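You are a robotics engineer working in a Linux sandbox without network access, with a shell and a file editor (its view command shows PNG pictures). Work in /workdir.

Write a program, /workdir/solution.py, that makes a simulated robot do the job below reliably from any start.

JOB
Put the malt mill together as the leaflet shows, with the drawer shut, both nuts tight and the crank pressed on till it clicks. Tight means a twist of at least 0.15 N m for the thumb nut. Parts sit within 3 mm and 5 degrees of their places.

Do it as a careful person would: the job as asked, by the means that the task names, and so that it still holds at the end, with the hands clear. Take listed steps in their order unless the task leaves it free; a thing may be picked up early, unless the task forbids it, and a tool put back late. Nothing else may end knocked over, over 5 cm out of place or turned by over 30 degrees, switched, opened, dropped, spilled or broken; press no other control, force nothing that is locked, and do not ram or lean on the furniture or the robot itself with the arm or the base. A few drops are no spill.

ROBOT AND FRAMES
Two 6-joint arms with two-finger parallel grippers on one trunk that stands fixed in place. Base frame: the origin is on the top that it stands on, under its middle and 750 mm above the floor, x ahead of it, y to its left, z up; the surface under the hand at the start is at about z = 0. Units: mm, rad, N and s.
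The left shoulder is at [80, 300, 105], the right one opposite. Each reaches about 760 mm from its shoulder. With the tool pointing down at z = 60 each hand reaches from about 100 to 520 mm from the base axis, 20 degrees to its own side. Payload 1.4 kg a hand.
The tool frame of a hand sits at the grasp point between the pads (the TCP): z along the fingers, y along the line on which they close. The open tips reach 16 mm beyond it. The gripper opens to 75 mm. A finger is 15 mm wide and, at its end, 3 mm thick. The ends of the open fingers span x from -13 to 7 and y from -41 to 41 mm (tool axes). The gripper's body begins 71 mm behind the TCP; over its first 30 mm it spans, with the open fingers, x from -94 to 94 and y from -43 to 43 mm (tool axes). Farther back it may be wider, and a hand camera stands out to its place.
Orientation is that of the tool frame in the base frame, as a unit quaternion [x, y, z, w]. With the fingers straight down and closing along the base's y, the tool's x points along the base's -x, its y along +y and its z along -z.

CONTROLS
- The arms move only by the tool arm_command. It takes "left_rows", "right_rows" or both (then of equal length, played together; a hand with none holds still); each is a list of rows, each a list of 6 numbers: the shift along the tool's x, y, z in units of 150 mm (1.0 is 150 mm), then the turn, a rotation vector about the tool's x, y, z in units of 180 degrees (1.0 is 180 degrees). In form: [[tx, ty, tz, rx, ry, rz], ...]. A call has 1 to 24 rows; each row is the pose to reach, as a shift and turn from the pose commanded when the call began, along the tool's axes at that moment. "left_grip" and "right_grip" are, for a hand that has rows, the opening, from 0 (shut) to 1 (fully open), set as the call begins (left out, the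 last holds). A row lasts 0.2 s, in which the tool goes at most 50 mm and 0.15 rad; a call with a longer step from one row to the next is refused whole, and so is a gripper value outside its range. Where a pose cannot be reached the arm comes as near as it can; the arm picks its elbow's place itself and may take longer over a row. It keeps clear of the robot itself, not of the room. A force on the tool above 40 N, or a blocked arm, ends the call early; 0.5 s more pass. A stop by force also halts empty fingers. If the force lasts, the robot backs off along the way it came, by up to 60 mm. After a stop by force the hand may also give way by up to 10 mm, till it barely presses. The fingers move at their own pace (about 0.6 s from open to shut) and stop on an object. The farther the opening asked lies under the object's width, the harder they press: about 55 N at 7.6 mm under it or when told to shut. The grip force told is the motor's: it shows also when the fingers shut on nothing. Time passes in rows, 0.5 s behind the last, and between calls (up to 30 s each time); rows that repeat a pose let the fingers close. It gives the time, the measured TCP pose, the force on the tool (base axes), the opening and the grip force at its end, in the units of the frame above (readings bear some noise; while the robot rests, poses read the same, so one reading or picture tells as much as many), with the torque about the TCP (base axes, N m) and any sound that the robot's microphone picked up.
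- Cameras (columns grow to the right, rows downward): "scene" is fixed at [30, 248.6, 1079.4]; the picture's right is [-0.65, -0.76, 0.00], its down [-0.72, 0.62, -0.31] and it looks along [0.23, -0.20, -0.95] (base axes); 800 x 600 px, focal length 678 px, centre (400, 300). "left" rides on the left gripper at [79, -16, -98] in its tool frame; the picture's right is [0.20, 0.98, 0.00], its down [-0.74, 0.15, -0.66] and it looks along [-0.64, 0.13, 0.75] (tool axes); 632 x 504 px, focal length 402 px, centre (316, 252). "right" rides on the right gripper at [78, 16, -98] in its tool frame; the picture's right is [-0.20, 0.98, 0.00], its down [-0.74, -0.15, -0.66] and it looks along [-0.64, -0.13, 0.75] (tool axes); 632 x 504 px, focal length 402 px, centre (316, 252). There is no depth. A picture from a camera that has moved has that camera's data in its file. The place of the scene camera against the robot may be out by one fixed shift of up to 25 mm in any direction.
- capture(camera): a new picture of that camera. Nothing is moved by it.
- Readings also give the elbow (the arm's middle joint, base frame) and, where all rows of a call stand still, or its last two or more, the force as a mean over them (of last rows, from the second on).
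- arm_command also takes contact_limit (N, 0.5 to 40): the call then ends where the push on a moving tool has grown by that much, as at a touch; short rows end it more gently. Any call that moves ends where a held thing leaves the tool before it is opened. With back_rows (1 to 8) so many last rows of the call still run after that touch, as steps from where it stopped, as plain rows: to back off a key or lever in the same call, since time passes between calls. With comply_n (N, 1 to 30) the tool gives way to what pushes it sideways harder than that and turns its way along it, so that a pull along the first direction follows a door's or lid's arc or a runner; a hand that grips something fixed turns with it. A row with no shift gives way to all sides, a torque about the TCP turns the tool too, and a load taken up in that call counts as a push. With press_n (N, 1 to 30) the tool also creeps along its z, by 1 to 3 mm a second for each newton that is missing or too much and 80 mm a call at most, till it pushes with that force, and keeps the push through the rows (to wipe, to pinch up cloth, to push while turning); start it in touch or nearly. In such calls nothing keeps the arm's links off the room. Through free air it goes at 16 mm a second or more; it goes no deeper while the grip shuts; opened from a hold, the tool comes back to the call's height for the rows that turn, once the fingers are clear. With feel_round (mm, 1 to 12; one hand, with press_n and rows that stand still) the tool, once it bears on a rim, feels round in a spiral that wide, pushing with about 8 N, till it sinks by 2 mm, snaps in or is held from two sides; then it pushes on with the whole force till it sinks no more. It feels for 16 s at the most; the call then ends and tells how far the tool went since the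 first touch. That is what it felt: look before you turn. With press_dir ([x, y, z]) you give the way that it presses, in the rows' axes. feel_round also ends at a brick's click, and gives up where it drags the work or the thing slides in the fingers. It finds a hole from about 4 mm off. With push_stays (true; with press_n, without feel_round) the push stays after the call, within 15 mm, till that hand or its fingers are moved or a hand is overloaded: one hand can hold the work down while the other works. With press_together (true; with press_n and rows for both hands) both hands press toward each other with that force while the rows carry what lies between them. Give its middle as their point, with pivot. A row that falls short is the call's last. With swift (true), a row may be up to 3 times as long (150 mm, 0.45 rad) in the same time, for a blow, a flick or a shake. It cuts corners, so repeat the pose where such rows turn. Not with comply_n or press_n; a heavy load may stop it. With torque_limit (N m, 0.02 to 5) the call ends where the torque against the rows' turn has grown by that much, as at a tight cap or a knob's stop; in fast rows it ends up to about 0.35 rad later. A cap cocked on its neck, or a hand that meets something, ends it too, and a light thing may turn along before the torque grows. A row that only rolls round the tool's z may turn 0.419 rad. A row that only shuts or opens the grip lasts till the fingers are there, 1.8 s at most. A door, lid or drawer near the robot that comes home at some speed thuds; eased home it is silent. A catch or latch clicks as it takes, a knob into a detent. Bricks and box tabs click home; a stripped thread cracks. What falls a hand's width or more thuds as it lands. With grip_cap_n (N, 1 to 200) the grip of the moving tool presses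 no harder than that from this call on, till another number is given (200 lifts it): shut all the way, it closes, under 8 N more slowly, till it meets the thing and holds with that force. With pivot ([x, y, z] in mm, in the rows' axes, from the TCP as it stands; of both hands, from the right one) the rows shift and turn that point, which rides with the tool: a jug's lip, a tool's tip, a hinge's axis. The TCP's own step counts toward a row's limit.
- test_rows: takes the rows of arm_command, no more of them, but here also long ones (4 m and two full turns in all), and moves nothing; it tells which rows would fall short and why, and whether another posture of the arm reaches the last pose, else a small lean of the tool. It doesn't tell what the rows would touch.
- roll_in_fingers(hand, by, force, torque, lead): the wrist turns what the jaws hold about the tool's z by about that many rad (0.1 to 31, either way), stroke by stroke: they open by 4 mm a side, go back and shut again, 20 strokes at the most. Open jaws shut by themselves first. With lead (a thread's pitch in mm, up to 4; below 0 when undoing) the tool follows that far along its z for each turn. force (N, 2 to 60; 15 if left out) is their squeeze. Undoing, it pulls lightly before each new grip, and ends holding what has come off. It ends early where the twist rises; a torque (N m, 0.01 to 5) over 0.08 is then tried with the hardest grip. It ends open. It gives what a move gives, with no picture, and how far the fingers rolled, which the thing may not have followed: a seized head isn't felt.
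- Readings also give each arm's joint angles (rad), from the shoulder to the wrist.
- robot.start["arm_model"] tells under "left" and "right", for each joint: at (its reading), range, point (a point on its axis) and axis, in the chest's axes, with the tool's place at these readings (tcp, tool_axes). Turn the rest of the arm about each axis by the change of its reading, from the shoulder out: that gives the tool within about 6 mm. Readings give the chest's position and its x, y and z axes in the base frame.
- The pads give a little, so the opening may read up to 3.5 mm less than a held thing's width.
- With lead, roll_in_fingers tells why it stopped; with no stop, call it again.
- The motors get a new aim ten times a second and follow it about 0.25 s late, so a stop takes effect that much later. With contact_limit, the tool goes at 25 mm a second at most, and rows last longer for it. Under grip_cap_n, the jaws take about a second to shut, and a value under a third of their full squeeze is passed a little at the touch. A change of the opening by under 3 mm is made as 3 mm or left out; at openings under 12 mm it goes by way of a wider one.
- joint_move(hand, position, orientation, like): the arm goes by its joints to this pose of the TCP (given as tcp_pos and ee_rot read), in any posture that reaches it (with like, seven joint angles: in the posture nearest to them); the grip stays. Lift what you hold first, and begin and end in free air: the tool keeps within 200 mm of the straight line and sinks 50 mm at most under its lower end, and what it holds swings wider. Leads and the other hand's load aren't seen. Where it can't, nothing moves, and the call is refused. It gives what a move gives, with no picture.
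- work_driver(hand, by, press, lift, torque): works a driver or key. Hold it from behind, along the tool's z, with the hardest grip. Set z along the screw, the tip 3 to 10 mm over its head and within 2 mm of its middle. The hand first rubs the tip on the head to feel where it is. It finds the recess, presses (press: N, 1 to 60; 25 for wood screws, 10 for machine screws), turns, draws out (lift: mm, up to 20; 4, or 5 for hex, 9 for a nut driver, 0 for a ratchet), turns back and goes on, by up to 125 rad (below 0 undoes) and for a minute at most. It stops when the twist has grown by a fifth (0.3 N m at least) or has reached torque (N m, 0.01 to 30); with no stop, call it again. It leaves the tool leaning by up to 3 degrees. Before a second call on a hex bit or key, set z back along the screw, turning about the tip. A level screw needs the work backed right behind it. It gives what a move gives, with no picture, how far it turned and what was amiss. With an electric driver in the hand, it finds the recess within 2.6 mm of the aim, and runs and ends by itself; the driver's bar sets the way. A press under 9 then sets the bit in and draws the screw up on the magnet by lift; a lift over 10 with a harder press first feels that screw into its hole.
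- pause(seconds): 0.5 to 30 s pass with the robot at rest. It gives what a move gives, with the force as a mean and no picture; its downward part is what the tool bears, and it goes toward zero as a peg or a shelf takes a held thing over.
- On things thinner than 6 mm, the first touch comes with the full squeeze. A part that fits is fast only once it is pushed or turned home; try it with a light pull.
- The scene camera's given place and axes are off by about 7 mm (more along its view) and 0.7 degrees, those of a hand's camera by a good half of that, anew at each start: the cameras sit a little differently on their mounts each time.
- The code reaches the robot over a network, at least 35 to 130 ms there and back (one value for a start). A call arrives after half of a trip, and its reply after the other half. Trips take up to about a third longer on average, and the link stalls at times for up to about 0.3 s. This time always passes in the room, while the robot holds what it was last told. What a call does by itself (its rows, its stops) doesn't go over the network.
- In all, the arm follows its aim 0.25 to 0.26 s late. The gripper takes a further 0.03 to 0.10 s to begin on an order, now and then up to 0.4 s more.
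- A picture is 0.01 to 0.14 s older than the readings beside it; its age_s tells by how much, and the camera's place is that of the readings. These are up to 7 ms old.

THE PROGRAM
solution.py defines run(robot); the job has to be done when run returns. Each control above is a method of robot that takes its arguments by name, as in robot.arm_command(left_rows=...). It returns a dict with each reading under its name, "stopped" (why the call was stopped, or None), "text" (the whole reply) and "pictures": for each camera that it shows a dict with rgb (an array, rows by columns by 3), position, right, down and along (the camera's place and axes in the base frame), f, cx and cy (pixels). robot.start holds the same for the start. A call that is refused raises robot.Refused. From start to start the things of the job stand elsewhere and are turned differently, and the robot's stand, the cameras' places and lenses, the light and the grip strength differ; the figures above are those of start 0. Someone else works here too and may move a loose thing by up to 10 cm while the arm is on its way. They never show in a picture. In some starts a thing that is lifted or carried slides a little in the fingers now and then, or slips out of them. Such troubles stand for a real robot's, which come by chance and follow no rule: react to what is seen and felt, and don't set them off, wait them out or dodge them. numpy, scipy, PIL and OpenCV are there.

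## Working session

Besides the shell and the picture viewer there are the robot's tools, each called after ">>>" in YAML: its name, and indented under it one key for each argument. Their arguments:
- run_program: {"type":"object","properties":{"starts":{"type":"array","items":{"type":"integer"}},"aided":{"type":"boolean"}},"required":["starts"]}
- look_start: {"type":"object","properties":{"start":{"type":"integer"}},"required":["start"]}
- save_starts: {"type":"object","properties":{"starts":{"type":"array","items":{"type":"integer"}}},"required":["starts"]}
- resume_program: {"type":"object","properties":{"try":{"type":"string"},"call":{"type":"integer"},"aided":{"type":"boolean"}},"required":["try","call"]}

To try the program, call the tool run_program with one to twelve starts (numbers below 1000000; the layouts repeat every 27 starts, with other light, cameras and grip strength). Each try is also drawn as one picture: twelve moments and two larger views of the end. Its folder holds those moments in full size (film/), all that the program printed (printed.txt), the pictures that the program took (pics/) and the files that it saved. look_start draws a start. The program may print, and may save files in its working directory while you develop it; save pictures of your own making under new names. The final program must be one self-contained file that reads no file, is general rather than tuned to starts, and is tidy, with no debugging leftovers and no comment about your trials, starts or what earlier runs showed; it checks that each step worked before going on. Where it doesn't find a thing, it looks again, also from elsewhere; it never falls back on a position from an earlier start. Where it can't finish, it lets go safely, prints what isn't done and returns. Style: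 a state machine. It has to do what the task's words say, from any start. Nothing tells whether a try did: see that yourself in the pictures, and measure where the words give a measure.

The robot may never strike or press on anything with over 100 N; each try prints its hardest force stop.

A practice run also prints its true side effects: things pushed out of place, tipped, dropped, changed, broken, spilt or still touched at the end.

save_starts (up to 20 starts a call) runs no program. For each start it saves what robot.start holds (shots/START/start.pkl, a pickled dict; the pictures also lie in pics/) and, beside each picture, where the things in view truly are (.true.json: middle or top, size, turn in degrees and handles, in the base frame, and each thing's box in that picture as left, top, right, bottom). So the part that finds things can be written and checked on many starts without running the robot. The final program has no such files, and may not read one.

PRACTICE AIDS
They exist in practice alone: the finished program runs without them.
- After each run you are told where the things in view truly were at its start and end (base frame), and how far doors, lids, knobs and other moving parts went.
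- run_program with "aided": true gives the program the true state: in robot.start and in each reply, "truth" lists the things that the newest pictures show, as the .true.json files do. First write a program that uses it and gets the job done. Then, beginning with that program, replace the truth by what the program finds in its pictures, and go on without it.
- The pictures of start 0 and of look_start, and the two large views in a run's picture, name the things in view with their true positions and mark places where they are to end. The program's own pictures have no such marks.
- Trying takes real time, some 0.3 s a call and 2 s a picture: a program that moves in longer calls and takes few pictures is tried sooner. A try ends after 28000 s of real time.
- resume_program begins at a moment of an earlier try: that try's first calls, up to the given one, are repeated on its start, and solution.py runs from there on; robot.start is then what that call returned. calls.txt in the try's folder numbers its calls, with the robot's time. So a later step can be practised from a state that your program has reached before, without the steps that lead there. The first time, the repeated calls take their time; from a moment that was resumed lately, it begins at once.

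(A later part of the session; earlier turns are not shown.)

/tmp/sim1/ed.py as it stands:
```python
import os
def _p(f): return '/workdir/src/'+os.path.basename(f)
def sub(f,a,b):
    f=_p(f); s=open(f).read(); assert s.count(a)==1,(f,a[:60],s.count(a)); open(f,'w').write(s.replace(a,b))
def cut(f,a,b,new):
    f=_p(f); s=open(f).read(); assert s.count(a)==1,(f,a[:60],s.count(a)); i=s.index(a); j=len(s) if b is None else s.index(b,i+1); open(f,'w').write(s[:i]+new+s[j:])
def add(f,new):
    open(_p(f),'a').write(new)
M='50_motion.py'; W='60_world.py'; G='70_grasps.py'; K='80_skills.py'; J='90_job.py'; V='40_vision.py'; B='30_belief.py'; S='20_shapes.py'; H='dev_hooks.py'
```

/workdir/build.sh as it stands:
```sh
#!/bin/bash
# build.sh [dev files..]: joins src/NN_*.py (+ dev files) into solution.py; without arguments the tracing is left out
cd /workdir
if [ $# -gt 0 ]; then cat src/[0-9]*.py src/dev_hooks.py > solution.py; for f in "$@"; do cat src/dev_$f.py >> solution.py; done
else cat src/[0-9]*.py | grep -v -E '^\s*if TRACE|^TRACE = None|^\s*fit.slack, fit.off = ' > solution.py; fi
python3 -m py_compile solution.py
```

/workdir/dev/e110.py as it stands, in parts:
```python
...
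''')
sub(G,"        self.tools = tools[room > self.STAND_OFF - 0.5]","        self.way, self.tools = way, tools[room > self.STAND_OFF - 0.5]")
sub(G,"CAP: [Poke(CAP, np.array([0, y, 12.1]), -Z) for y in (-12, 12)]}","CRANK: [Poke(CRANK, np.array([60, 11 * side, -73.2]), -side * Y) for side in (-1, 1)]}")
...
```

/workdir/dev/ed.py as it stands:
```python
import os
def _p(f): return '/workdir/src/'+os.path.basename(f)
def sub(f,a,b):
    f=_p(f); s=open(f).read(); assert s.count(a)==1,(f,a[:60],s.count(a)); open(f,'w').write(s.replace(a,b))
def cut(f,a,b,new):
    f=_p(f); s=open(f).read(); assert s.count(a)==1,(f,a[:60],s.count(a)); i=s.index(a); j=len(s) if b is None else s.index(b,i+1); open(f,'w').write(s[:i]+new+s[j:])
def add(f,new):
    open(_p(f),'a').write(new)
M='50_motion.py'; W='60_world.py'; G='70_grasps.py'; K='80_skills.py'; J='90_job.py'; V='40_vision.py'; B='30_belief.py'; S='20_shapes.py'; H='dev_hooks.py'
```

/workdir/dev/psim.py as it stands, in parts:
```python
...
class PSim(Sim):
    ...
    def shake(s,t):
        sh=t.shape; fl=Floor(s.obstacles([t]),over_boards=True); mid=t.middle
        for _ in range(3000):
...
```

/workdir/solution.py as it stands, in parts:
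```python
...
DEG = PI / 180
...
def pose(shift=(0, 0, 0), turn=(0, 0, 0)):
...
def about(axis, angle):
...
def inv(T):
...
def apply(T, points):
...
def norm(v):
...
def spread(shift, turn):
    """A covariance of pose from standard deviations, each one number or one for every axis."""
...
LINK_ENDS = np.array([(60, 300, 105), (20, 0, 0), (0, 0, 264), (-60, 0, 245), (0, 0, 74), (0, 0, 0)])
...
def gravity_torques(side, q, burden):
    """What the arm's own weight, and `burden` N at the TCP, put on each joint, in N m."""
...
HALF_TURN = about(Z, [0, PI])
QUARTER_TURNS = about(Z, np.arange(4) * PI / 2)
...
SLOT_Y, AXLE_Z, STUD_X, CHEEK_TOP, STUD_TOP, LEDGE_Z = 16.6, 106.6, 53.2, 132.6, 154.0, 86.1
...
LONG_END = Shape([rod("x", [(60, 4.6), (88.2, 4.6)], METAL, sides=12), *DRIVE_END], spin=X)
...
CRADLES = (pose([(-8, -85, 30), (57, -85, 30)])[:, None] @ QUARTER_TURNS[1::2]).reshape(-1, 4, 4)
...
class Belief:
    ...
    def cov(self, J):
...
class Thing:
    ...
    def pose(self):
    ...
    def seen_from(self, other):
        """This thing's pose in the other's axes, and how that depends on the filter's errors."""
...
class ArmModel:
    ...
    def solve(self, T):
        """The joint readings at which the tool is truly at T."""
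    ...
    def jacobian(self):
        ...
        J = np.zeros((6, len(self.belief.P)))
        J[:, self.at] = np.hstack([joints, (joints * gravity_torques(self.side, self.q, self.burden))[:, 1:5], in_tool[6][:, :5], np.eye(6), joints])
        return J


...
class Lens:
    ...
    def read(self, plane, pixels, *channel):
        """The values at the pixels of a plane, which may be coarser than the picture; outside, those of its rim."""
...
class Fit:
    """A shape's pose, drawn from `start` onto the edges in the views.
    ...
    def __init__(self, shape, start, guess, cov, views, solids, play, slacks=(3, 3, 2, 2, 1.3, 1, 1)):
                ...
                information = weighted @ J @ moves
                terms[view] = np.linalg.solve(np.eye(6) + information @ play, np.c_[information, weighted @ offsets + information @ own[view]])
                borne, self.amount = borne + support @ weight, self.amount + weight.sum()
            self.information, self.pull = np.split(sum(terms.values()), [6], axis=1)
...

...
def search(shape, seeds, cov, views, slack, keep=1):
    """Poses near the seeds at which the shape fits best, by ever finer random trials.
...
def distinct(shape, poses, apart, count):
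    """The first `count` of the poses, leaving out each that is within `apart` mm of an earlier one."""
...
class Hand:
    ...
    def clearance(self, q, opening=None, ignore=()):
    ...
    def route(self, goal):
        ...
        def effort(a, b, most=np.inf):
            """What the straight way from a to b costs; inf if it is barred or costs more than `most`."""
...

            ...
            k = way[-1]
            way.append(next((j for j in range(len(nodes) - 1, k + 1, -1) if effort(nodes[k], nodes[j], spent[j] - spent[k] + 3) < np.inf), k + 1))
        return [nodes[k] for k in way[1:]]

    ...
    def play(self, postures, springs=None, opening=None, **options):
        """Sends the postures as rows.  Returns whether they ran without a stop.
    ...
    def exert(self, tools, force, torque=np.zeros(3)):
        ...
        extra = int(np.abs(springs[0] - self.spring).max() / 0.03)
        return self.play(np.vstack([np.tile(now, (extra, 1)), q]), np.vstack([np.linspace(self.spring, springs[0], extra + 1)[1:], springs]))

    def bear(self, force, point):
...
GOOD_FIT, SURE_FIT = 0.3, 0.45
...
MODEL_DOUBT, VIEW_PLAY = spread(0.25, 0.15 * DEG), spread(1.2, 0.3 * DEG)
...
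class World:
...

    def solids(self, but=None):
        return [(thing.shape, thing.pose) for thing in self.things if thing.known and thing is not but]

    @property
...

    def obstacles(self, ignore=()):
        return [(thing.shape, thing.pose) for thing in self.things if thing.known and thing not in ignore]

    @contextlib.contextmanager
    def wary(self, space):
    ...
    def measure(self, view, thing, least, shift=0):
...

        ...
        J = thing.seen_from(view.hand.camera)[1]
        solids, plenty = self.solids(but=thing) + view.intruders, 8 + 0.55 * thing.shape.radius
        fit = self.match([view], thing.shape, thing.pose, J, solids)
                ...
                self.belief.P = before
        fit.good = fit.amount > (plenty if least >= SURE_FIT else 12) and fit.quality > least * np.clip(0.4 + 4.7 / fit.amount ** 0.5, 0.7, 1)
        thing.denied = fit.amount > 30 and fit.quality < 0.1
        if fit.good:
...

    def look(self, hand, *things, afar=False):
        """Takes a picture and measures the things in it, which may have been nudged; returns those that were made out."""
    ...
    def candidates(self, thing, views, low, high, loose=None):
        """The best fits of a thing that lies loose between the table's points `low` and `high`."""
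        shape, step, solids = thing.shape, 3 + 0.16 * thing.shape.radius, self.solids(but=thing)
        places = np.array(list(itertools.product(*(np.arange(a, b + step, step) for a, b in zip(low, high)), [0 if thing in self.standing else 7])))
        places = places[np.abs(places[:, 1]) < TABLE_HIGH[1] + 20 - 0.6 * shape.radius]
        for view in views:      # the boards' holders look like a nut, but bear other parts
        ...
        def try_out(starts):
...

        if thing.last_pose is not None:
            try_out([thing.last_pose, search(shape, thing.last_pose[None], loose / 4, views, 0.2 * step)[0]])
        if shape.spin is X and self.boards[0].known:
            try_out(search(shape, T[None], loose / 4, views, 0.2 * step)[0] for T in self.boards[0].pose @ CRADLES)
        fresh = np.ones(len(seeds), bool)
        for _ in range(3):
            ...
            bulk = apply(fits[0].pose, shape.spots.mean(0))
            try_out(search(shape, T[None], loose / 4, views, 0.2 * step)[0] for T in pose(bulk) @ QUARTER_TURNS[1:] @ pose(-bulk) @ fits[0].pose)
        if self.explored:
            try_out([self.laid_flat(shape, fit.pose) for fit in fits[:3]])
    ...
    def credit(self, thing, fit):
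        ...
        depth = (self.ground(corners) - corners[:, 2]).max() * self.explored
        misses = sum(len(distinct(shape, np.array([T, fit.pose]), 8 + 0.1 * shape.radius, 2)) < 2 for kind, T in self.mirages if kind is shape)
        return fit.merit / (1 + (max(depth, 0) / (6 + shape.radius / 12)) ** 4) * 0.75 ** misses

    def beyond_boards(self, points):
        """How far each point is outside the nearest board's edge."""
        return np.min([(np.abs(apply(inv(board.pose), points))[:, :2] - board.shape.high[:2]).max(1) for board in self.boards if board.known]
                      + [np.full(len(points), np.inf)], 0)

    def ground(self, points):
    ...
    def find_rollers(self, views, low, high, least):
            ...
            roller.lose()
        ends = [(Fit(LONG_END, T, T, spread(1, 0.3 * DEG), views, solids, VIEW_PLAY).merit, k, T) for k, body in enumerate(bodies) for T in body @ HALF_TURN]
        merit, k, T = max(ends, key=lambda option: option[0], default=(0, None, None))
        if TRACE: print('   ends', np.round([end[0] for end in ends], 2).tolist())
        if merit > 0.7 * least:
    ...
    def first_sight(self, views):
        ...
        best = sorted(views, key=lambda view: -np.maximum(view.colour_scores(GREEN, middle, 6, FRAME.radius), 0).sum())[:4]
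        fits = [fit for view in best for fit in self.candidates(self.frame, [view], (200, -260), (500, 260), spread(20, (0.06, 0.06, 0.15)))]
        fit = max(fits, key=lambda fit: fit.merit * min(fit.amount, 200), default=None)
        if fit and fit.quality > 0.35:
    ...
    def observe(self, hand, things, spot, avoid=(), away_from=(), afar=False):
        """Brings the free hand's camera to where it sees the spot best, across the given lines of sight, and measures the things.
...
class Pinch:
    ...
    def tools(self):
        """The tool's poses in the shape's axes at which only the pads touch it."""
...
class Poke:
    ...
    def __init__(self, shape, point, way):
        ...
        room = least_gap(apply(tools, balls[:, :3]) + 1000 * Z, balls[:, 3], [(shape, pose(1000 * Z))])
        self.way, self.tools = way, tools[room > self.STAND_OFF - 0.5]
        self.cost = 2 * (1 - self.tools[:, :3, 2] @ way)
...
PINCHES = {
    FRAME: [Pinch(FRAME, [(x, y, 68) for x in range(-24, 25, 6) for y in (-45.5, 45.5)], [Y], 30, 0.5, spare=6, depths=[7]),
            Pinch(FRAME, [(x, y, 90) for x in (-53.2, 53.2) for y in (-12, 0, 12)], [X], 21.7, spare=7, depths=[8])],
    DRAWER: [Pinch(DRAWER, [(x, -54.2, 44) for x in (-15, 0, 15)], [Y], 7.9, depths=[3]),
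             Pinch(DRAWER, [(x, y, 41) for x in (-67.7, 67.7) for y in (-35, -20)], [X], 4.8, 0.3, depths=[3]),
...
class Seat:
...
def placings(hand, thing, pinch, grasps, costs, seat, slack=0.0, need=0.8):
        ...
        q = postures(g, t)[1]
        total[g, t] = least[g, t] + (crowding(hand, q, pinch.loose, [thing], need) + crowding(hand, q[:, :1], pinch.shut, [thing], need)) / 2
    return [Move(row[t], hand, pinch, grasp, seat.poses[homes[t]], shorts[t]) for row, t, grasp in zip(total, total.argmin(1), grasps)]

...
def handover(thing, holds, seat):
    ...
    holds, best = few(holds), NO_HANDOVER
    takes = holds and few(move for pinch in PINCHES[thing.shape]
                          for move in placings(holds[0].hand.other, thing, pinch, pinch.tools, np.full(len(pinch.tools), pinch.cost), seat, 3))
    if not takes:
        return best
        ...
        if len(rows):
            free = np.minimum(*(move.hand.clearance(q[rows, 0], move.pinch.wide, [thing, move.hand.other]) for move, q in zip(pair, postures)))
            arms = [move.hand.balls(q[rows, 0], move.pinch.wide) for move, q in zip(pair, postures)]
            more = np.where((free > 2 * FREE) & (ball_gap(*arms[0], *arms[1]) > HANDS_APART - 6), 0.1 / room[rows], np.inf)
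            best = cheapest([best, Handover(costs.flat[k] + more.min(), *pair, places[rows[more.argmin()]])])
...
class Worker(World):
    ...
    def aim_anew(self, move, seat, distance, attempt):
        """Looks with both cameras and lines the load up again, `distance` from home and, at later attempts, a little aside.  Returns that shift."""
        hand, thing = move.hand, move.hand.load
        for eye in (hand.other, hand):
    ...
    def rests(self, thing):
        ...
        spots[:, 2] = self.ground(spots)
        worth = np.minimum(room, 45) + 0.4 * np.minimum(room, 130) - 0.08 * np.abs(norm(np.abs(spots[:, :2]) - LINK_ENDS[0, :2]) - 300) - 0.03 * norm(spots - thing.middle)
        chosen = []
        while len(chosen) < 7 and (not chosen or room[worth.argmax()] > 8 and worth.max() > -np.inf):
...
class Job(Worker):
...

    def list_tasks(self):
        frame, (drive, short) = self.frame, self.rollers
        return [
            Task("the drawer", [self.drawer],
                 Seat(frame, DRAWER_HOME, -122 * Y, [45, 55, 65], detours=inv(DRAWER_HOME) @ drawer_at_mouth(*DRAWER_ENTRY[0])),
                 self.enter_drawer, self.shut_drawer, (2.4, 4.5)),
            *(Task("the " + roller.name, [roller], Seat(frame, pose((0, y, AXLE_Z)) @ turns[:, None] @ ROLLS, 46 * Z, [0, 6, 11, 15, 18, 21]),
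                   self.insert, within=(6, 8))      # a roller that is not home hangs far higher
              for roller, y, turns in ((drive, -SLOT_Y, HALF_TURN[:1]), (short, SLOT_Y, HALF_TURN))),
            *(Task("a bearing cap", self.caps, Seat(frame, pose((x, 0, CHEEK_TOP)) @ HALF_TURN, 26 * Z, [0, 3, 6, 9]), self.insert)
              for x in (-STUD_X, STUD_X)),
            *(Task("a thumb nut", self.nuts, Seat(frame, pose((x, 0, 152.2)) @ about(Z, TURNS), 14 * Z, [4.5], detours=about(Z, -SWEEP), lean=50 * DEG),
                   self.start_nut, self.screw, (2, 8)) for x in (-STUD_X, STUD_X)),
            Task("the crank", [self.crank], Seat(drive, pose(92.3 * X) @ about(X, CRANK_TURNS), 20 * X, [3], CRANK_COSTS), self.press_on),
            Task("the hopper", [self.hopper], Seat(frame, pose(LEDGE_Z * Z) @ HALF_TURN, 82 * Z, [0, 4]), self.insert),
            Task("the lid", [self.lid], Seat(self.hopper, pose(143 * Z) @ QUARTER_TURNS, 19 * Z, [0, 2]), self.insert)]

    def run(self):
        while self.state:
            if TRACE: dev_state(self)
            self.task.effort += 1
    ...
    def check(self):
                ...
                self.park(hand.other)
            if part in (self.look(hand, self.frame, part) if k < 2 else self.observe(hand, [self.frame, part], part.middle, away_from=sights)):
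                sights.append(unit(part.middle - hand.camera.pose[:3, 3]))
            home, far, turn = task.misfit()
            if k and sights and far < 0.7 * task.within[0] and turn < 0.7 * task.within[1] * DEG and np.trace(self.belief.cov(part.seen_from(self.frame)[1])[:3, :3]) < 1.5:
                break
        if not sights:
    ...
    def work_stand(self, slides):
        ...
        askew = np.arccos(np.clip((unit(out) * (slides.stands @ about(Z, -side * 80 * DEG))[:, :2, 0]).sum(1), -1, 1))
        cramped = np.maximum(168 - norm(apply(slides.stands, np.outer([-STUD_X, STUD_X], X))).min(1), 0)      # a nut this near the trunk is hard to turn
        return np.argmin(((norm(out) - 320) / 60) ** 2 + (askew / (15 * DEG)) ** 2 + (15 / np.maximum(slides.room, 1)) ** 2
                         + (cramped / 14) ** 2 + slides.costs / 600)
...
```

```bash
cd /workdir; tar czf keep/src_pre125.tgz src; cat > dev/e125.py <<'EOF'
from ed import *
import re, glob
# one method for the solids
sub(W,'''    def solids(self, but=None):
        return [(thing.shape, thing.pose) for thing in self.things if thing.known and thing is not but]
''','''    def solids(self, but=()):
        return [(thing.shape, thing.pose) for thing in self.things if thing.known and thing not in but]
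''')
sub(W,'''    def obstacles(self, ignore=()):
        return [(thing.shape, thing.pose) for thing in self.things if thing.known and thing not in ignore]

''','')
for f in glob.glob('/workdir/src/[0-9]*.py')+['/workdir/dev/psim.py']:
    s=open(f).read()
    s=re.sub(r'solids\(but=((?:self\.)?\w+)\)',r'solids(but=[\1])',s)
    s=s.replace('.obstacles(','.solids(but=')
    open(f,'w').write(s)
sub(G,'self.way, self.tools = way, tools[room > self.STAND_OFF - 0.5]','self.tools = tools[room > self.STAND_OFF - 0.5]')
# long lines
sub(B,'''        J[:, self.at] = np.hstack([joints, (joints * gravity_torques(self.side, self.q, self.burden))[:, 1:5], in_tool[6][:, :5], np.eye(6), joints])
''','''        sag = joints * gravity_torques(self.side, self.q, self.burden)
        J[:, self.at] = np.hstack([joints, sag[:, 1:5], in_tool[6][:, :5], np.eye(6), joints])
''')
sub(V,'''                terms[view] = np.linalg.solve(np.eye(6) + information @ play, np.c_[information, weighted @ offsets + information @ own[view]])
''','''                pull = weighted @ offsets + information @ own[view]
                terms[view] = np.linalg.solve(np.eye(6) + information @ play, np.c_[information, pull])
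''')
sub(M,'''            way.append(next((j for j in range(len(nodes) - 1, k + 1, -1) if effort(nodes[k], nodes[j], spent[j] - spent[k] + 3) < np.inf), k + 1))
''','''            cuts = (j for j in range(len(nodes) - 1, k + 1, -1) if effort(nodes[k], nodes[j], spent[j] - spent[k] + 3) < np.inf)
            way.append(next(cuts, k + 1))
''')
sub(M,'''        return self.play(np.vstack([np.tile(now, (extra, 1)), q]), np.vstack([np.linspace(self.spring, springs[0], extra + 1)[1:], springs]))
''','''        ramp = np.linspace(self.spring, springs[0], extra + 1)[1:]
        return self.play(np.vstack([np.tile(now, (extra, 1)), q]), np.vstack([ramp, springs]))
''')
sub(W,'''        fit.good = fit.amount > (plenty if least >= SURE_FIT else 12) and fit.quality > least * np.clip(0.4 + 4.7 / fit.amount ** 0.5, 0.7, 1)
''','''        enough = fit.amount > (plenty if least >= SURE_FIT else 12)
        fit.good = enough and fit.quality > least * np.clip(0.4 + 4.7 / fit.amount ** 0.5, 0.7, 1)
''')
sub(W,'''        places = np.array(list(itertools.product(*(np.arange(a, b + step, step) for a, b in zip(low, high)), [0 if thing in self.standing else 7])))
''','''        xs, ys = (np.arange(a, b + step, step) for a, b in zip(low, high))
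        places = np.array(list(itertools.product(xs, ys, [0 if thing in self.standing else 7])))
''')
sub(W,'''            try_out(search(shape, T[None], loose / 4, views, 0.2 * step)[0] for T in pose(bulk) @ QUARTER_TURNS[1:] @ pose(-bulk) @ fits[0].pose)
''','''            try_out(map(polished, pose(bulk) @ QUARTER_TURNS[1:] @ pose(-bulk) @ fits[0].pose))
''')
sub(W,'''        if thing.last_pose is not None:
            try_out([thing.last_pose, search(shape, thing.last_pose[None], loose / 4, views, 0.2 * step)[0]])
        if shape.spin is X and self.boards[0].known:
            try_out(search(shape, T[None], loose / 4, views, 0.2 * step)[0] for T in self.boards[0].pose @ CRADLES)
''','''        def polished(T):
            return search(shape, T[None], loose / 4, views, 0.2 * step)[0]

        if thing.last_pose is not None:
            try_out([thing.last_pose, polished(thing.last_pose)])
        if shape.spin is X and self.boards[0].known:
            try_out(map(polished, self.boards[0].pose @ CRADLES))
''')
sub(W,'''        misses = sum(len(distinct(shape, np.array([T, fit.pose]), 8 + 0.1 * shape.radius, 2)) < 2 for kind, T in self.mirages if kind is shape)
''','''        mirages = [T for kind, T in self.mirages if kind is shape]
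        misses = sum(len(distinct(shape, np.array([T, fit.pose]), 8 + 0.1 * shape.radius, 2)) < 2 for T in mirages)
''')
sub(W,'''        return np.min([(np.abs(apply(inv(board.pose), points))[:, :2] - board.shape.high[:2]).max(1) for board in self.boards if board.known]
                      + [np.full(len(points), np.inf)], 0)
''','''        beyond = [(np.abs(apply(inv(board.pose), points))[:, :2] - board.shape.high[:2]).max(1) for board in self.boards if board.known]
        return np.min([*beyond, np.full(len(points), np.inf)], 0)
''')
sub(W,'''        ends = [(Fit(LONG_END, T, T, spread(1, 0.3 * DEG), views, solids, VIEW_PLAY).merit, k, T) for k, body in enumerate(bodies) for T in body @ HALF_TURN]
''','''        ends = [(Fit(LONG_END, T, T, spread(1, 0.3 * DEG), views, solids, VIEW_PLAY).merit, k, T)
                for k, body in enumerate(bodies) for T in body @ HALF_TURN]
''')
sub(W,'''        fits = [fit for view in best for fit in self.candidates(self.frame, [view], (200, -260), (500, 260), spread(20, (0.06, 0.06, 0.15)))]
''','''        loose = spread(20, (0.06, 0.06, 0.15))
        fits = [fit for view in best for fit in self.candidates(self.frame, [view], (200, -260), (500, 260), loose)]
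''')
sub(G,'''        total[g, t] = least[g, t] + (crowding(hand, q, pinch.loose, [thing], need) + crowding(hand, q[:, :1], pinch.shut, [thing], need)) / 2
''','''        crowded = crowding(hand, q, pinch.loose, [thing], need) + crowding(hand, q[:, :1], pinch.shut, [thing], need)
        total[g, t] = least[g, t] + crowded / 2
''')
sub(G,'''    takes = holds and few(move for pinch in PINCHES[thing.shape]
                          for move in placings(holds[0].hand.other, thing, pinch, pinch.tools, np.full(len(pinch.tools), pinch.cost), seat, 3))
''','''    takes = holds and few(move for pinch in PINCHES[thing.shape] for move in
                          placings(holds[0].hand.other, thing, pinch, pinch.tools, np.full(len(pinch.tools), pinch.cost), seat, 3))
''')
sub(G,'''            free = np.minimum(*(move.hand.clearance(q[rows, 0], move.pinch.wide, [thing, move.hand.other]) for move, q in zip(pair, postures)))
''','''            free = np.minimum(*(move.hand.clearance(q[rows, 0], move.pinch.wide, [thing, move.hand.other])
                                for move, q in zip(pair, postures)))
''')
sub(K,'''        """Looks with both cameras and lines the load up again, `distance` from home and, at later attempts, a little aside.  Returns that shift."""
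''','''        """Looks with both cameras and lines the load up again, `distance` from home.

        At later attempts it aims a little aside; it returns that shift.
        """
''')
sub(K,'''        worth = np.minimum(room, 45) + 0.4 * np.minimum(room, 130) - 0.08 * np.abs(norm(np.abs(spots[:, :2]) - LINK_ENDS[0, :2]) - 300) - 0.03 * norm(spots - thing.middle)
''','''        awkward = np.abs(norm(np.abs(spots[:, :2]) - LINK_ENDS[0, :2]) - 300)
        worth = np.minimum(room, 45) + 0.4 * np.minimum(room, 130) - 0.08 * awkward - 0.03 * norm(spots - thing.middle)
''')
cut(J,'    def list_tasks(self):','    def run(self):','''    def list_tasks(self):
        frame, (drive, short) = self.frame, self.rollers
        mouth = inv(DRAWER_HOME) @ drawer_at_mouth(*DRAWER_ENTRY[0])
        drawer_seat = Seat(frame, DRAWER_HOME, -122 * Y, [45, 55, 65], detours=mouth)
        roller_seats = [Seat(frame, pose((0, y, AXLE_Z)) @ turns[:, None] @ ROLLS, 46 * Z, [0, 6, 11, 15, 18, 21])
                        for y, turns in ((-SLOT_Y, HALF_TURN[:1]), (SLOT_Y, HALF_TURN))]
        cap_seats = [Seat(frame, pose((x, 0, CHEEK_TOP)) @ HALF_TURN, 26 * Z, [0, 3, 6, 9]) for x in (-STUD_X, STUD_X)]
        nut_seats = [Seat(frame, pose((x, 0, 152.2)) @ about(Z, TURNS), 14 * Z, [4.5], detours=about(Z, -SWEEP), lean=50 * DEG)
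                     for x in (-STUD_X, STUD_X)]
        return [
            Task("the drawer", [self.drawer], drawer_seat, self.enter_drawer, self.shut_drawer, (2.4, 4.5)),
            *(Task("the " + roller.name, [roller], seat, self.insert, within=(6, 8))      # a roller that is not home hangs far higher
              for roller, seat in zip((drive, short), roller_seats)),
            *(Task("a bearing cap", self.caps, seat, self.insert) for seat in cap_seats),
            *(Task("a thumb nut", self.nuts, seat, self.start_nut, self.screw, (2, 8)) for seat in nut_seats),
            Task("the crank", [self.crank], Seat(drive, pose(92.3 * X) @ about(X, CRANK_TURNS), 20 * X, [3], CRANK_COSTS), self.press_on),
            Task("the hopper", [self.hopper], Seat(frame, pose(LEDGE_Z * Z) @ HALF_TURN, 82 * Z, [0, 4]), self.insert),
            Task("the lid", [self.lid], Seat(self.hopper, pose(143 * Z) @ QUARTER_TURNS, 19 * Z, [0, 2]), self.insert)]

''')
sub(J,'''            if part in (self.look(hand, self.frame, part) if k < 2 else self.observe(hand, [self.frame, part], part.middle, away_from=sights)):
''','''            seen = self.look(hand, self.frame, part) if k < 2 else self.observe(hand, [self.frame, part], part.middle, away_from=sights)
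            if part in seen:
''')
sub(J,'''            if k and sights and far < 0.7 * task.within[0] and turn < 0.7 * task.within[1] * DEG and np.trace(self.belief.cov(part.seen_from(self.frame)[1])[:3, :3]) < 1.5:
''','''            sure = k and sights and np.trace(self.belief.cov(part.seen_from(self.frame)[1])[:3, :3]) < 1.5
            if sure and far < 0.7 * task.within[0] and turn < 0.7 * task.within[1] * DEG:
''')
sub(J,'''        cramped = np.maximum(168 - norm(apply(slides.stands, np.outer([-STUD_X, STUD_X], X))).min(1), 0)      # a nut this near the trunk is hard to turn
''','''        studs = apply(slides.stands, np.outer([-STUD_X, STUD_X], X))
        cramped = np.maximum(168 - norm(studs).min(1), 0)      # a nut this near the trunk is hard to turn
''')
EOF
cd dev && python3 e125.py && cd .. && ./build.sh && python3 dev/unused.py; awk 'length>140 {print FNR": "length}' solution.py; grep -n "solids(but" solution.py | cut -c1-170; python3 -m pyflakes solution.py 2>&1 | head
```

```text
2797 lines; longest 140 over 150: 0 over 140: 0
980:        things = least_gap(centres, radii, self.world.solids(but=[*ignore, self.load]))
994:            solids = self.world.solids(but=[self.load]) + [(FIXTURES, np.eye(4))]
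1357:        solids, plenty = self.solids(but=[thing]) + view.intruders, 8 + 0.55 * thing.shape.radius
1394:        shape, step, solids = thing.shape, 3 + 0.16 * thing.shape.radius, self.solids(but=[thing])
1565:        front, back = (rough_fit(FRAME, T, views, self.solids(but=[self.frame])) for T in self.frame.pose @ HALF_TURN)
1843:        fixed[least_gap(points, np.zeros(points.shape[1]), hand.world.solids(but=[thing, *hand.world.mill])) < 0] = np.inf
1893:    solids, taking, placing = hands[0].world.solids(but=[thing]), [], []
2271:        room = Floor(self.solids(but=[thing]), over_boards=True).room(spots) - reach
2331:        floor = Floor(self.solids(but=[thing]), over_boards=self.ground(thing.middle[None])[0] > 0)
2610:        slides = Slides(self.solids(but=self.mill), self.frame.pose)
python3.13: No module named pyflakes
```

```bash
cd /workdir; export OMP_NUM_THREADS=1 OPENBLAS_NUM_THREADS=1; ./build.sh 0; cd dev; (timeout 400 python3 -u sim.py "[0,1,3]" > s1.txt 2>&1 &  timeout 400 python3 -u sim.py "[4,5,10,18]" > s2.txt 2>&1; wait); python3 summ.py s1.txt | tail -8 | cut -c1-200; python3 summ.py s2.txt | tail -8 | cut -c1-200
```

```text
0: @224,65,1d draL1.5/8 @224,-15,-18d driR0.9/8 shoL2.8/31 capR1.9/15 capR1.8/15 nutR2.1/30(l100) nutR1.7/22(r135) craR2.8/30 hopL1.8/45 lidL1.4/38   56 s
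1: @187,24,63d draL1.6/15 @217,-6,-17d driR0.9/8 shoL2.8/30 capR1.6/15 capR1.8/23 nutL2.1/23(l100) nutR1.6/15(r135) craR2.9/30 hopL1.9/45 lidL1.5/38   55 s
3: @332,92,-80d draL1.4/30 @212,52,-9d driR1.0/8 shoL2.1/15 capR1.9/23 capL2.4/23 nutL2.0/23(l115) nutR2.2/23(l140) craR3.1/15 hopL1.8/45 lidL1.7/38   44 s

4: @336,-21,-97d draL1.2/8 @226,-21,-16d driR1.0/17 shoL2.7/30 capR1.6/15 capR1.9/23 nutR2.3/30(l94) nutR1.8/23(r135) craR2.8/30 hopL1.9/45 lidL1.4/38   53 s
5: @349,87,-96d draL1.3/8 @209,47,-5d driR1.0/8 shoL2.2/15 capR1.7/15 capL3.0/15 nutL1.8/15(l115) nutR1.9/23(l140) craR3.2/22 hopL1.7/45 lidL1.3/38   47 s
10: @275,-33,-64d draR1.7/23 @245,-43,-25d driR1.1/17 shoR3.4/17 capR1.8/15 capR1.7/15 nutR1.7/23(r100) nutR1.8/15(r140) craR2.7/30 hopL2.0/45 lidL1.5/38   41 s
18: @197,-3,75d draL1.4/15 @217,-3,-14d driR0.9/8 shoL2.8/31 capR1.6/15 capR1.8/15 nutR2.3/30(l100) nutR1.6/23(r140) craR2.9/15 hopL1.8/45 lidL1.4/38   47 s
```

>>> run_program:
  starts: [135,136,138,139,140]

```text
start 135: the program ran to its end; ended at 1555 s after 932 calls; force stops 0; side effects: none; picture: runs/062_start135/film.png
truly, at the start (base frame, mm): malt mill frame middle [344.0, 25.0, 77.0], turned 21.0 degrees; short roller middle [265.0, -267.0, 30.0], turned -90.0 degrees; drive roller middle [288.0, -332.0, 30.0], turned -90.0 degrees; bearing cap middle [440.0, -200.0, 28.0], turned -90.0 degrees; bearing cap middle [440.0, -255.0, 28.0], turned -90.0 degrees; mill hopper middle [404.0, 217.0, 80.0], turned -94.0 degrees; hopper lid middle [450.0, 407.0, 36.0], turned -103.0 degrees; grist drawer middle [244.0, 274.0, 36.0], turned -94.0 degrees; thumb nut middle [395.0, -145.0, 9.0], turned 5.0 degrees; thumb nut middle [333.0, -191.0, 16.0], turned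 -26.0 degrees; mill crank middle [442.0, -344.0, 19.0], turned 0.0 degrees; roller board middle [350.0, -275.0, 20.0], turned -90.0 degrees; hopper board middle [329.0, 298.0, 9.0], turned -94.0 degrees; malt mill leaflet middle [639.0, 73.0, 133.0], turned -94.0 degrees
truly, at the end (base frame, mm): malt mill frame middle [206.0, -9.0, 77.0], turned -23.0 degrees; bearing cap middle [254.0, -29.0, 130.0], turned -23.0 degrees; bearing cap middle [157.0, 12.0, 130.0], turned -22.0 degrees; mill hopper middle [206.0, -9.0, 160.0], turned 157.0 degrees; hopper lid middle [205.0, -9.0, 243.0], turned 157.0 degrees; grist drawer middle [196.0, -30.0, 38.0], turned -23.0 degrees; thumb nut middle [157.0, 11.0, 154.0], turned 50.0 degrees; mill crank middle [320.0, -75.0, 71.0], turned -115.0 degrees; hopper board middle [329.0, 298.0, 9.0], turned -94.0 degrees; roller board middle [350.0, -275.0, 20.0], turned -90.0 degrees
the drawer: the frame is not where it was
the drawer: the frame is not where it was
The mill is put together.

start 136: the program ran to its end; ended at 1560 s after 828 calls; force stops 0; side effects: none; picture: runs/062_start136/film.png
truly, at the start (base frame, mm): malt mill frame middle [297.0, 4.0, 77.0], turned 33.0 degrees; short roller middle [264.0, -264.0, 30.0], turned -88.0 degrees; drive roller middle [289.0, -328.0, 30.0], turned -88.0 degrees; bearing cap middle [417.0, -175.0, 27.0], turned 93.0 degrees; bearing cap middle [438.0, -246.0, 28.0], turned -88.0 degrees; mill hopper middle [436.0, 211.0, 80.0], turned -87.0 degrees; hopper lid middle [459.0, 430.0, 32.0], turned 64.0 degrees; grist drawer middle [257.0, 231.0, 36.0], turned 119.0 degrees; thumb nut middle [225.0, -391.0, 16.0], turned 46.0 degrees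; thumb nut middle [267.0, -172.0, 16.0], turned -107.0 degrees; mill crank middle [443.0, -335.0, 19.0], turned 2.0 degrees; hopper board middle [353.0, 283.0, 9.0], turned -87.0 degrees; roller board middle [349.0, -269.0, 20.0], turned -88.0 degrees; malt mill leaflet middle [631.0, -94.0, 133.0], turned -89.0 degrees
truly, at the end (base frame, mm): malt mill frame middle [228.0, 10.0, 77.0], turned -16.0 degrees; short roller middle [233.0, 26.0, 108.0], turned -106.0 degrees; drive roller middle [246.0, -12.0, 108.0], turned -106.0 degrees; bearing cap middle [177.0, 24.0, 130.0], turned 164.0 degrees; bearing cap middle [279.0, -4.0, 130.0], turned -16.0 degrees; mill hopper middle [436.0, 211.0, 80.0], turned -87.0 degrees; hopper lid middle [459.0, 430.0, 32.0], turned 64.0 degrees; grist drawer middle [221.0, -12.0, 38.0], turned -16.0 degrees; thumb nut middle [177.0, 24.0, 154.0], turned 158.0 degrees; thumb nut middle [122.0, -208.0, 8.0], turned -86.0 degrees; mill crank middle [443.0, -335.0, 19.0], turned 2.0 degrees; roller board middle [349.0, -269.0, 20.0], turned -88.0 degrees; hopper board middle [353.0, 283.0, 9.0], turned -87.0 degrees
the drawer: the drawer does not go in
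the drawer: the drawer does not go in
the drive roller: the frame is not where it was
a bearing cap: the cap 2 slipped out of the fingers
a thumb nut: the nut 1 is not where it was
a thumb nut: the nut 1 cannot be taken where it lies
a thumb nut: no hand can get at the nut 1
a thumb nut: the nut 1 cannot be taken where it lies
a thumb nut: no hand can get at the nut 1
a thumb nut: the right arm was held up on its way
a thumb nut: the right arm was held up on its way
a thumb nut: the nut 1 cannot be taken where it lies
a thumb nut: no hand can get at the nut 1
a thumb nut: the nut 1 cannot be taken where it lies
Not done: a thumb nut, the crank, the hopper, the lid.

start 138: the program ran to its end; ended at 1404 s after 872 calls; force stops 0; side effects: none; picture: runs/062_start138/film.png
truly, at the start (base frame, mm): malt mill frame middle [352.0, 102.0, 77.0], turned -20.0 degrees; short roller middle [249.0, -164.0, 30.0], turned -95.0 degrees; drive roller middle [266.0, -231.0, 30.0], turned -95.0 degrees; bearing cap middle [446.0, -57.0, 16.0], turned 77.0 degrees; bearing cap middle [424.0, -167.0, 28.0], turned -95.0 degrees; mill hopper middle [424.0, 285.0, 80.0], turned -91.0 degrees; hopper lid middle [489.0, 498.0, 31.0], turned 34.0 degrees; grist drawer middle [250.0, 381.0, 36.0], turned 57.0 degrees; thumb nut middle [466.0, -100.0, 16.0], turned 81.0 degrees; thumb nut middle [337.0, -105.0, 16.0], turned -36.0 degrees; mill crank middle [418.0, -256.0, 19.0], turned -5.0 degrees; hopper board middle [345.0, 362.0, 9.0], turned -91.0 degrees; roller board middle [333.0, -179.0, 20.0], turned -95.0 degrees; malt mill leaflet middle [630.0, 20.0, 133.0], turned -91.0 degrees
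truly, at the end (base frame, mm): malt mill frame middle [238.0, 52.0, 77.0], turned -16.0 degrees; mill hopper middle [237.0, 52.0, 160.0], turned 164.0 degrees; hopper lid middle [238.0, 52.0, 243.0], turned -16.0 degrees; hopper board middle [345.0, 362.0, 9.0], turned -91.0 degrees; roller board middle [333.0, -179.0, 20.0], turned -95.0 degrees
The mill is put together.

start 139: the program ran to its end; ended at 1423 s after 859 calls; force stops 0; side effects: none; picture: runs/062_start139/film.png
truly, at the start (base frame, mm): malt mill frame middle [286.0, -31.0, 77.0], turned -97.0 degrees; short roller middle [251.0, -263.0, 30.0], turned -92.0 degrees; drive roller middle [272.0, -328.0, 30.0], turned -92.0 degrees; bearing cap middle [370.0, -248.0, 24.0], turned -107.0 degrees; bearing cap middle [444.0, -167.0, 24.0], turned -94.0 degrees; mill hopper middle [434.0, 213.0, 80.0], turned -81.0 degrees; hopper lid middle [417.0, 433.0, 31.0], turned -166.0 degrees; grist drawer middle [266.0, 233.0, 36.0], turned -81.0 degrees; thumb nut middle [454.0, -214.0, 16.0], turned 73.0 degrees; thumb nut middle [332.0, -180.0, 16.0], turned -139.0 degrees; mill crank middle [424.0, -346.0, 19.0], turned -2.0 degrees; hopper board middle [343.0, 275.0, 9.0], turned -81.0 degrees; roller board middle [336.0, -273.0, 20.0], turned -92.0 degrees; malt mill leaflet middle [651.0, 11.0, 133.0], turned -88.0 degrees
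truly, at the end (base frame, mm): malt mill frame middle [231.0, -5.0, 77.0], turned -20.0 degrees; bearing cap middle [181.0, 13.0, 130.0], turned -20.0 degrees; mill hopper middle [231.0, -6.0, 160.0], turned 160.0 degrees; hopper lid middle [231.0, -6.0, 243.0], turned 70.0 degrees; grist drawer middle [222.0, -27.0, 38.0], turned -20.0 degrees; thumb nut middle [181.0, 13.0, 154.0], turned 176.0 degrees; mill crank middle [348.0, -66.0, 71.0], turned 71.0 degrees; hopper board middle [343.0, 275.0, 9.0], turned -81.0 degrees; roller board middle [336.0, -273.0, 20.0], turned -92.0 degrees
the drawer: the frame does not slide as it should
the drawer: the drawer is not where it was
The mill is put together.

start 140: the program ran to its end; ended at 1564 s after 947 calls; force stops 0; side effects: none; picture: runs/062_start140/film.png
truly, at the start (base frame, mm): malt mill frame middle [419.0, 57.0, 77.0], turned 174.0 degrees; short roller middle [265.0, -167.0, 30.0], turned -90.0 degrees; drive roller middle [288.0, -232.0, 30.0], turned -90.0 degrees; bearing cap middle [371.0, -65.0, 24.0], turned 65.0 degrees; bearing cap middle [403.0, -154.0, 26.0], turned 116.0 degrees; mill hopper middle [425.0, 306.0, 80.0], turned -89.0 degrees; hopper lid middle [363.0, 491.0, 34.0], turned 55.0 degrees; grist drawer middle [250.0, 308.0, 36.0], turned -88.0 degrees; thumb nut middle [252.0, -308.0, 8.0], turned 117.0 degrees; thumb nut middle [282.0, -83.0, 16.0], turned 95.0 degrees; mill crank middle [442.0, -244.0, 19.0], turned 0.0 degrees; hopper board middle [343.0, 380.0, 9.0], turned -89.0 degrees; roller board middle [350.0, -175.0, 20.0], turned -90.0 degrees; malt mill leaflet middle [635.0, 63.0, 133.0], turned -91.0 degrees
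truly, at the end (base frame, mm): malt mill frame middle [205.0, 50.0, 77.0], turned -13.0 degrees; bearing cap middle [154.0, 62.0, 130.0], turned 167.0 degrees; hopper lid middle [204.0, 50.0, 243.0], turned -103.0 degrees; grist drawer middle [199.0, 28.0, 38.0], turned -13.0 degrees; thumb nut middle [153.0, 62.0, 154.0], turned 54.0 degrees; mill crank middle [328.0, 4.0, 71.0], turned -104.0 degrees; hopper board middle [343.0, 380.0, 9.0], turned -89.0 degrees; roller board middle [350.0, -175.0, 20.0], turned -90.0 degrees
The mill is put together.
```

```bash
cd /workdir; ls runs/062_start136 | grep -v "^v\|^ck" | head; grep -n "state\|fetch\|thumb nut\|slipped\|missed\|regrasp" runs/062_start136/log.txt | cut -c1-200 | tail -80
```

```text
calls.txt
film
film.png
log.txt
pics
printed.txt
solution.py
33:== CK fetch the drawer call 107 t 214 real 383
34:   fetch drawer 1.7 left [-13.5 -54.2  46.6] lean 30 55.0
58:   regrasp inf stopover 5.4 passing inf [389.5 -18.1   0. ] [0. 0. 1.]
61:== CK fetch the drawer call 191 t 347 real 587
62:   fetch drawer 1.7 left [ 15.4 -54.2  47. ] lean 8 55.0
112:== CK fetch the drive roller call 359 t 610 real 865
113:   fetch drive roller 0.9 right [-1.4  0.  10.9] lean 7 0.0
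124:== CK fetch the short roller call 413 t 680 real 932
125:   fetch short roller 2.8 left [-1.4  5.5  9.4] lean 31 0.0
134:== CK fetch a bearing cap call 468 t 760 real 1008
135:   fetch cap 1 1.6 right [ 0.  15.4 18.6] lean 22 3.0
143:== CK fetch a bearing cap call 506 t 810 real 1064
144:   fetch cap 2 2.1 right [ 0.  33.4 18.6] lean 15 3.0
148:a bearing cap: the cap 2 slipped out of the fingers
152:== CK fetch a bearing cap call 542 t 878 real 1125
153:   fetch cap 2 54.9 right [  0. -12.  -7.] lean 2 stopover
158:   regrasp inf stopover 53.8 passing 7.1 [ 360.  -230.    20.1] [-0.  0. -1.]
166:== CK fetch a thumb nut call 612 t 1041 real 1328
167:   fetch nut 2 2.6 right [-4.1  1.1 12.6] lean 21 4.5
174:== CK feed a thumb nut call 643 t 1088 real 1392
179:== CK fasten a thumb nut call 658 t 1106 real 1425
192:== CK fetch a thumb nut call 761 t 1334 real 1772
193:   fetch nut 1 2.2 right [-1.4 -2.5 13. ] lean 14 4.5
200:a thumb nut: the nut 1 is not where it was
204:== CK fetch a thumb nut call 802 t 1431 real 1857
207:a thumb nut: the nut 1 cannot be taken where it lies
208:== CK fetch a thumb nut call 805 t 1444 real 1877
209:a thumb nut: no hand can get at the nut 1
210:== CK fetch a thumb nut call 806 t 1457 real 1897
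211:a thumb nut: the nut 1 cannot be taken where it lies
212:== CK fetch a thumb nut call 809 t 1469 real 1915
213:a thumb nut: no hand can get at the nut 1
214:== CK fetch a thumb nut call 810 t 1482 real 1936
221:a thumb nut: the right arm was held up on its way
222:== CK fetch a thumb nut call 814 t 1497 real 1956
229:a thumb nut: the right arm was held up on its way
230:== CK fetch a thumb nut call 818 t 1511 real 1977
231:a thumb nut: the nut 1 cannot be taken where it lies
232:== CK fetch a thumb nut call 822 t 1525 real 1997
233:a thumb nut: no hand can get at the nut 1
234:== CK fetch a thumb nut call 823 t 1538 real 2018
235:a thumb nut: the nut 1 cannot be taken where it lies
236:Not done: a thumb nut, the crank, the hopper, the lid.
```

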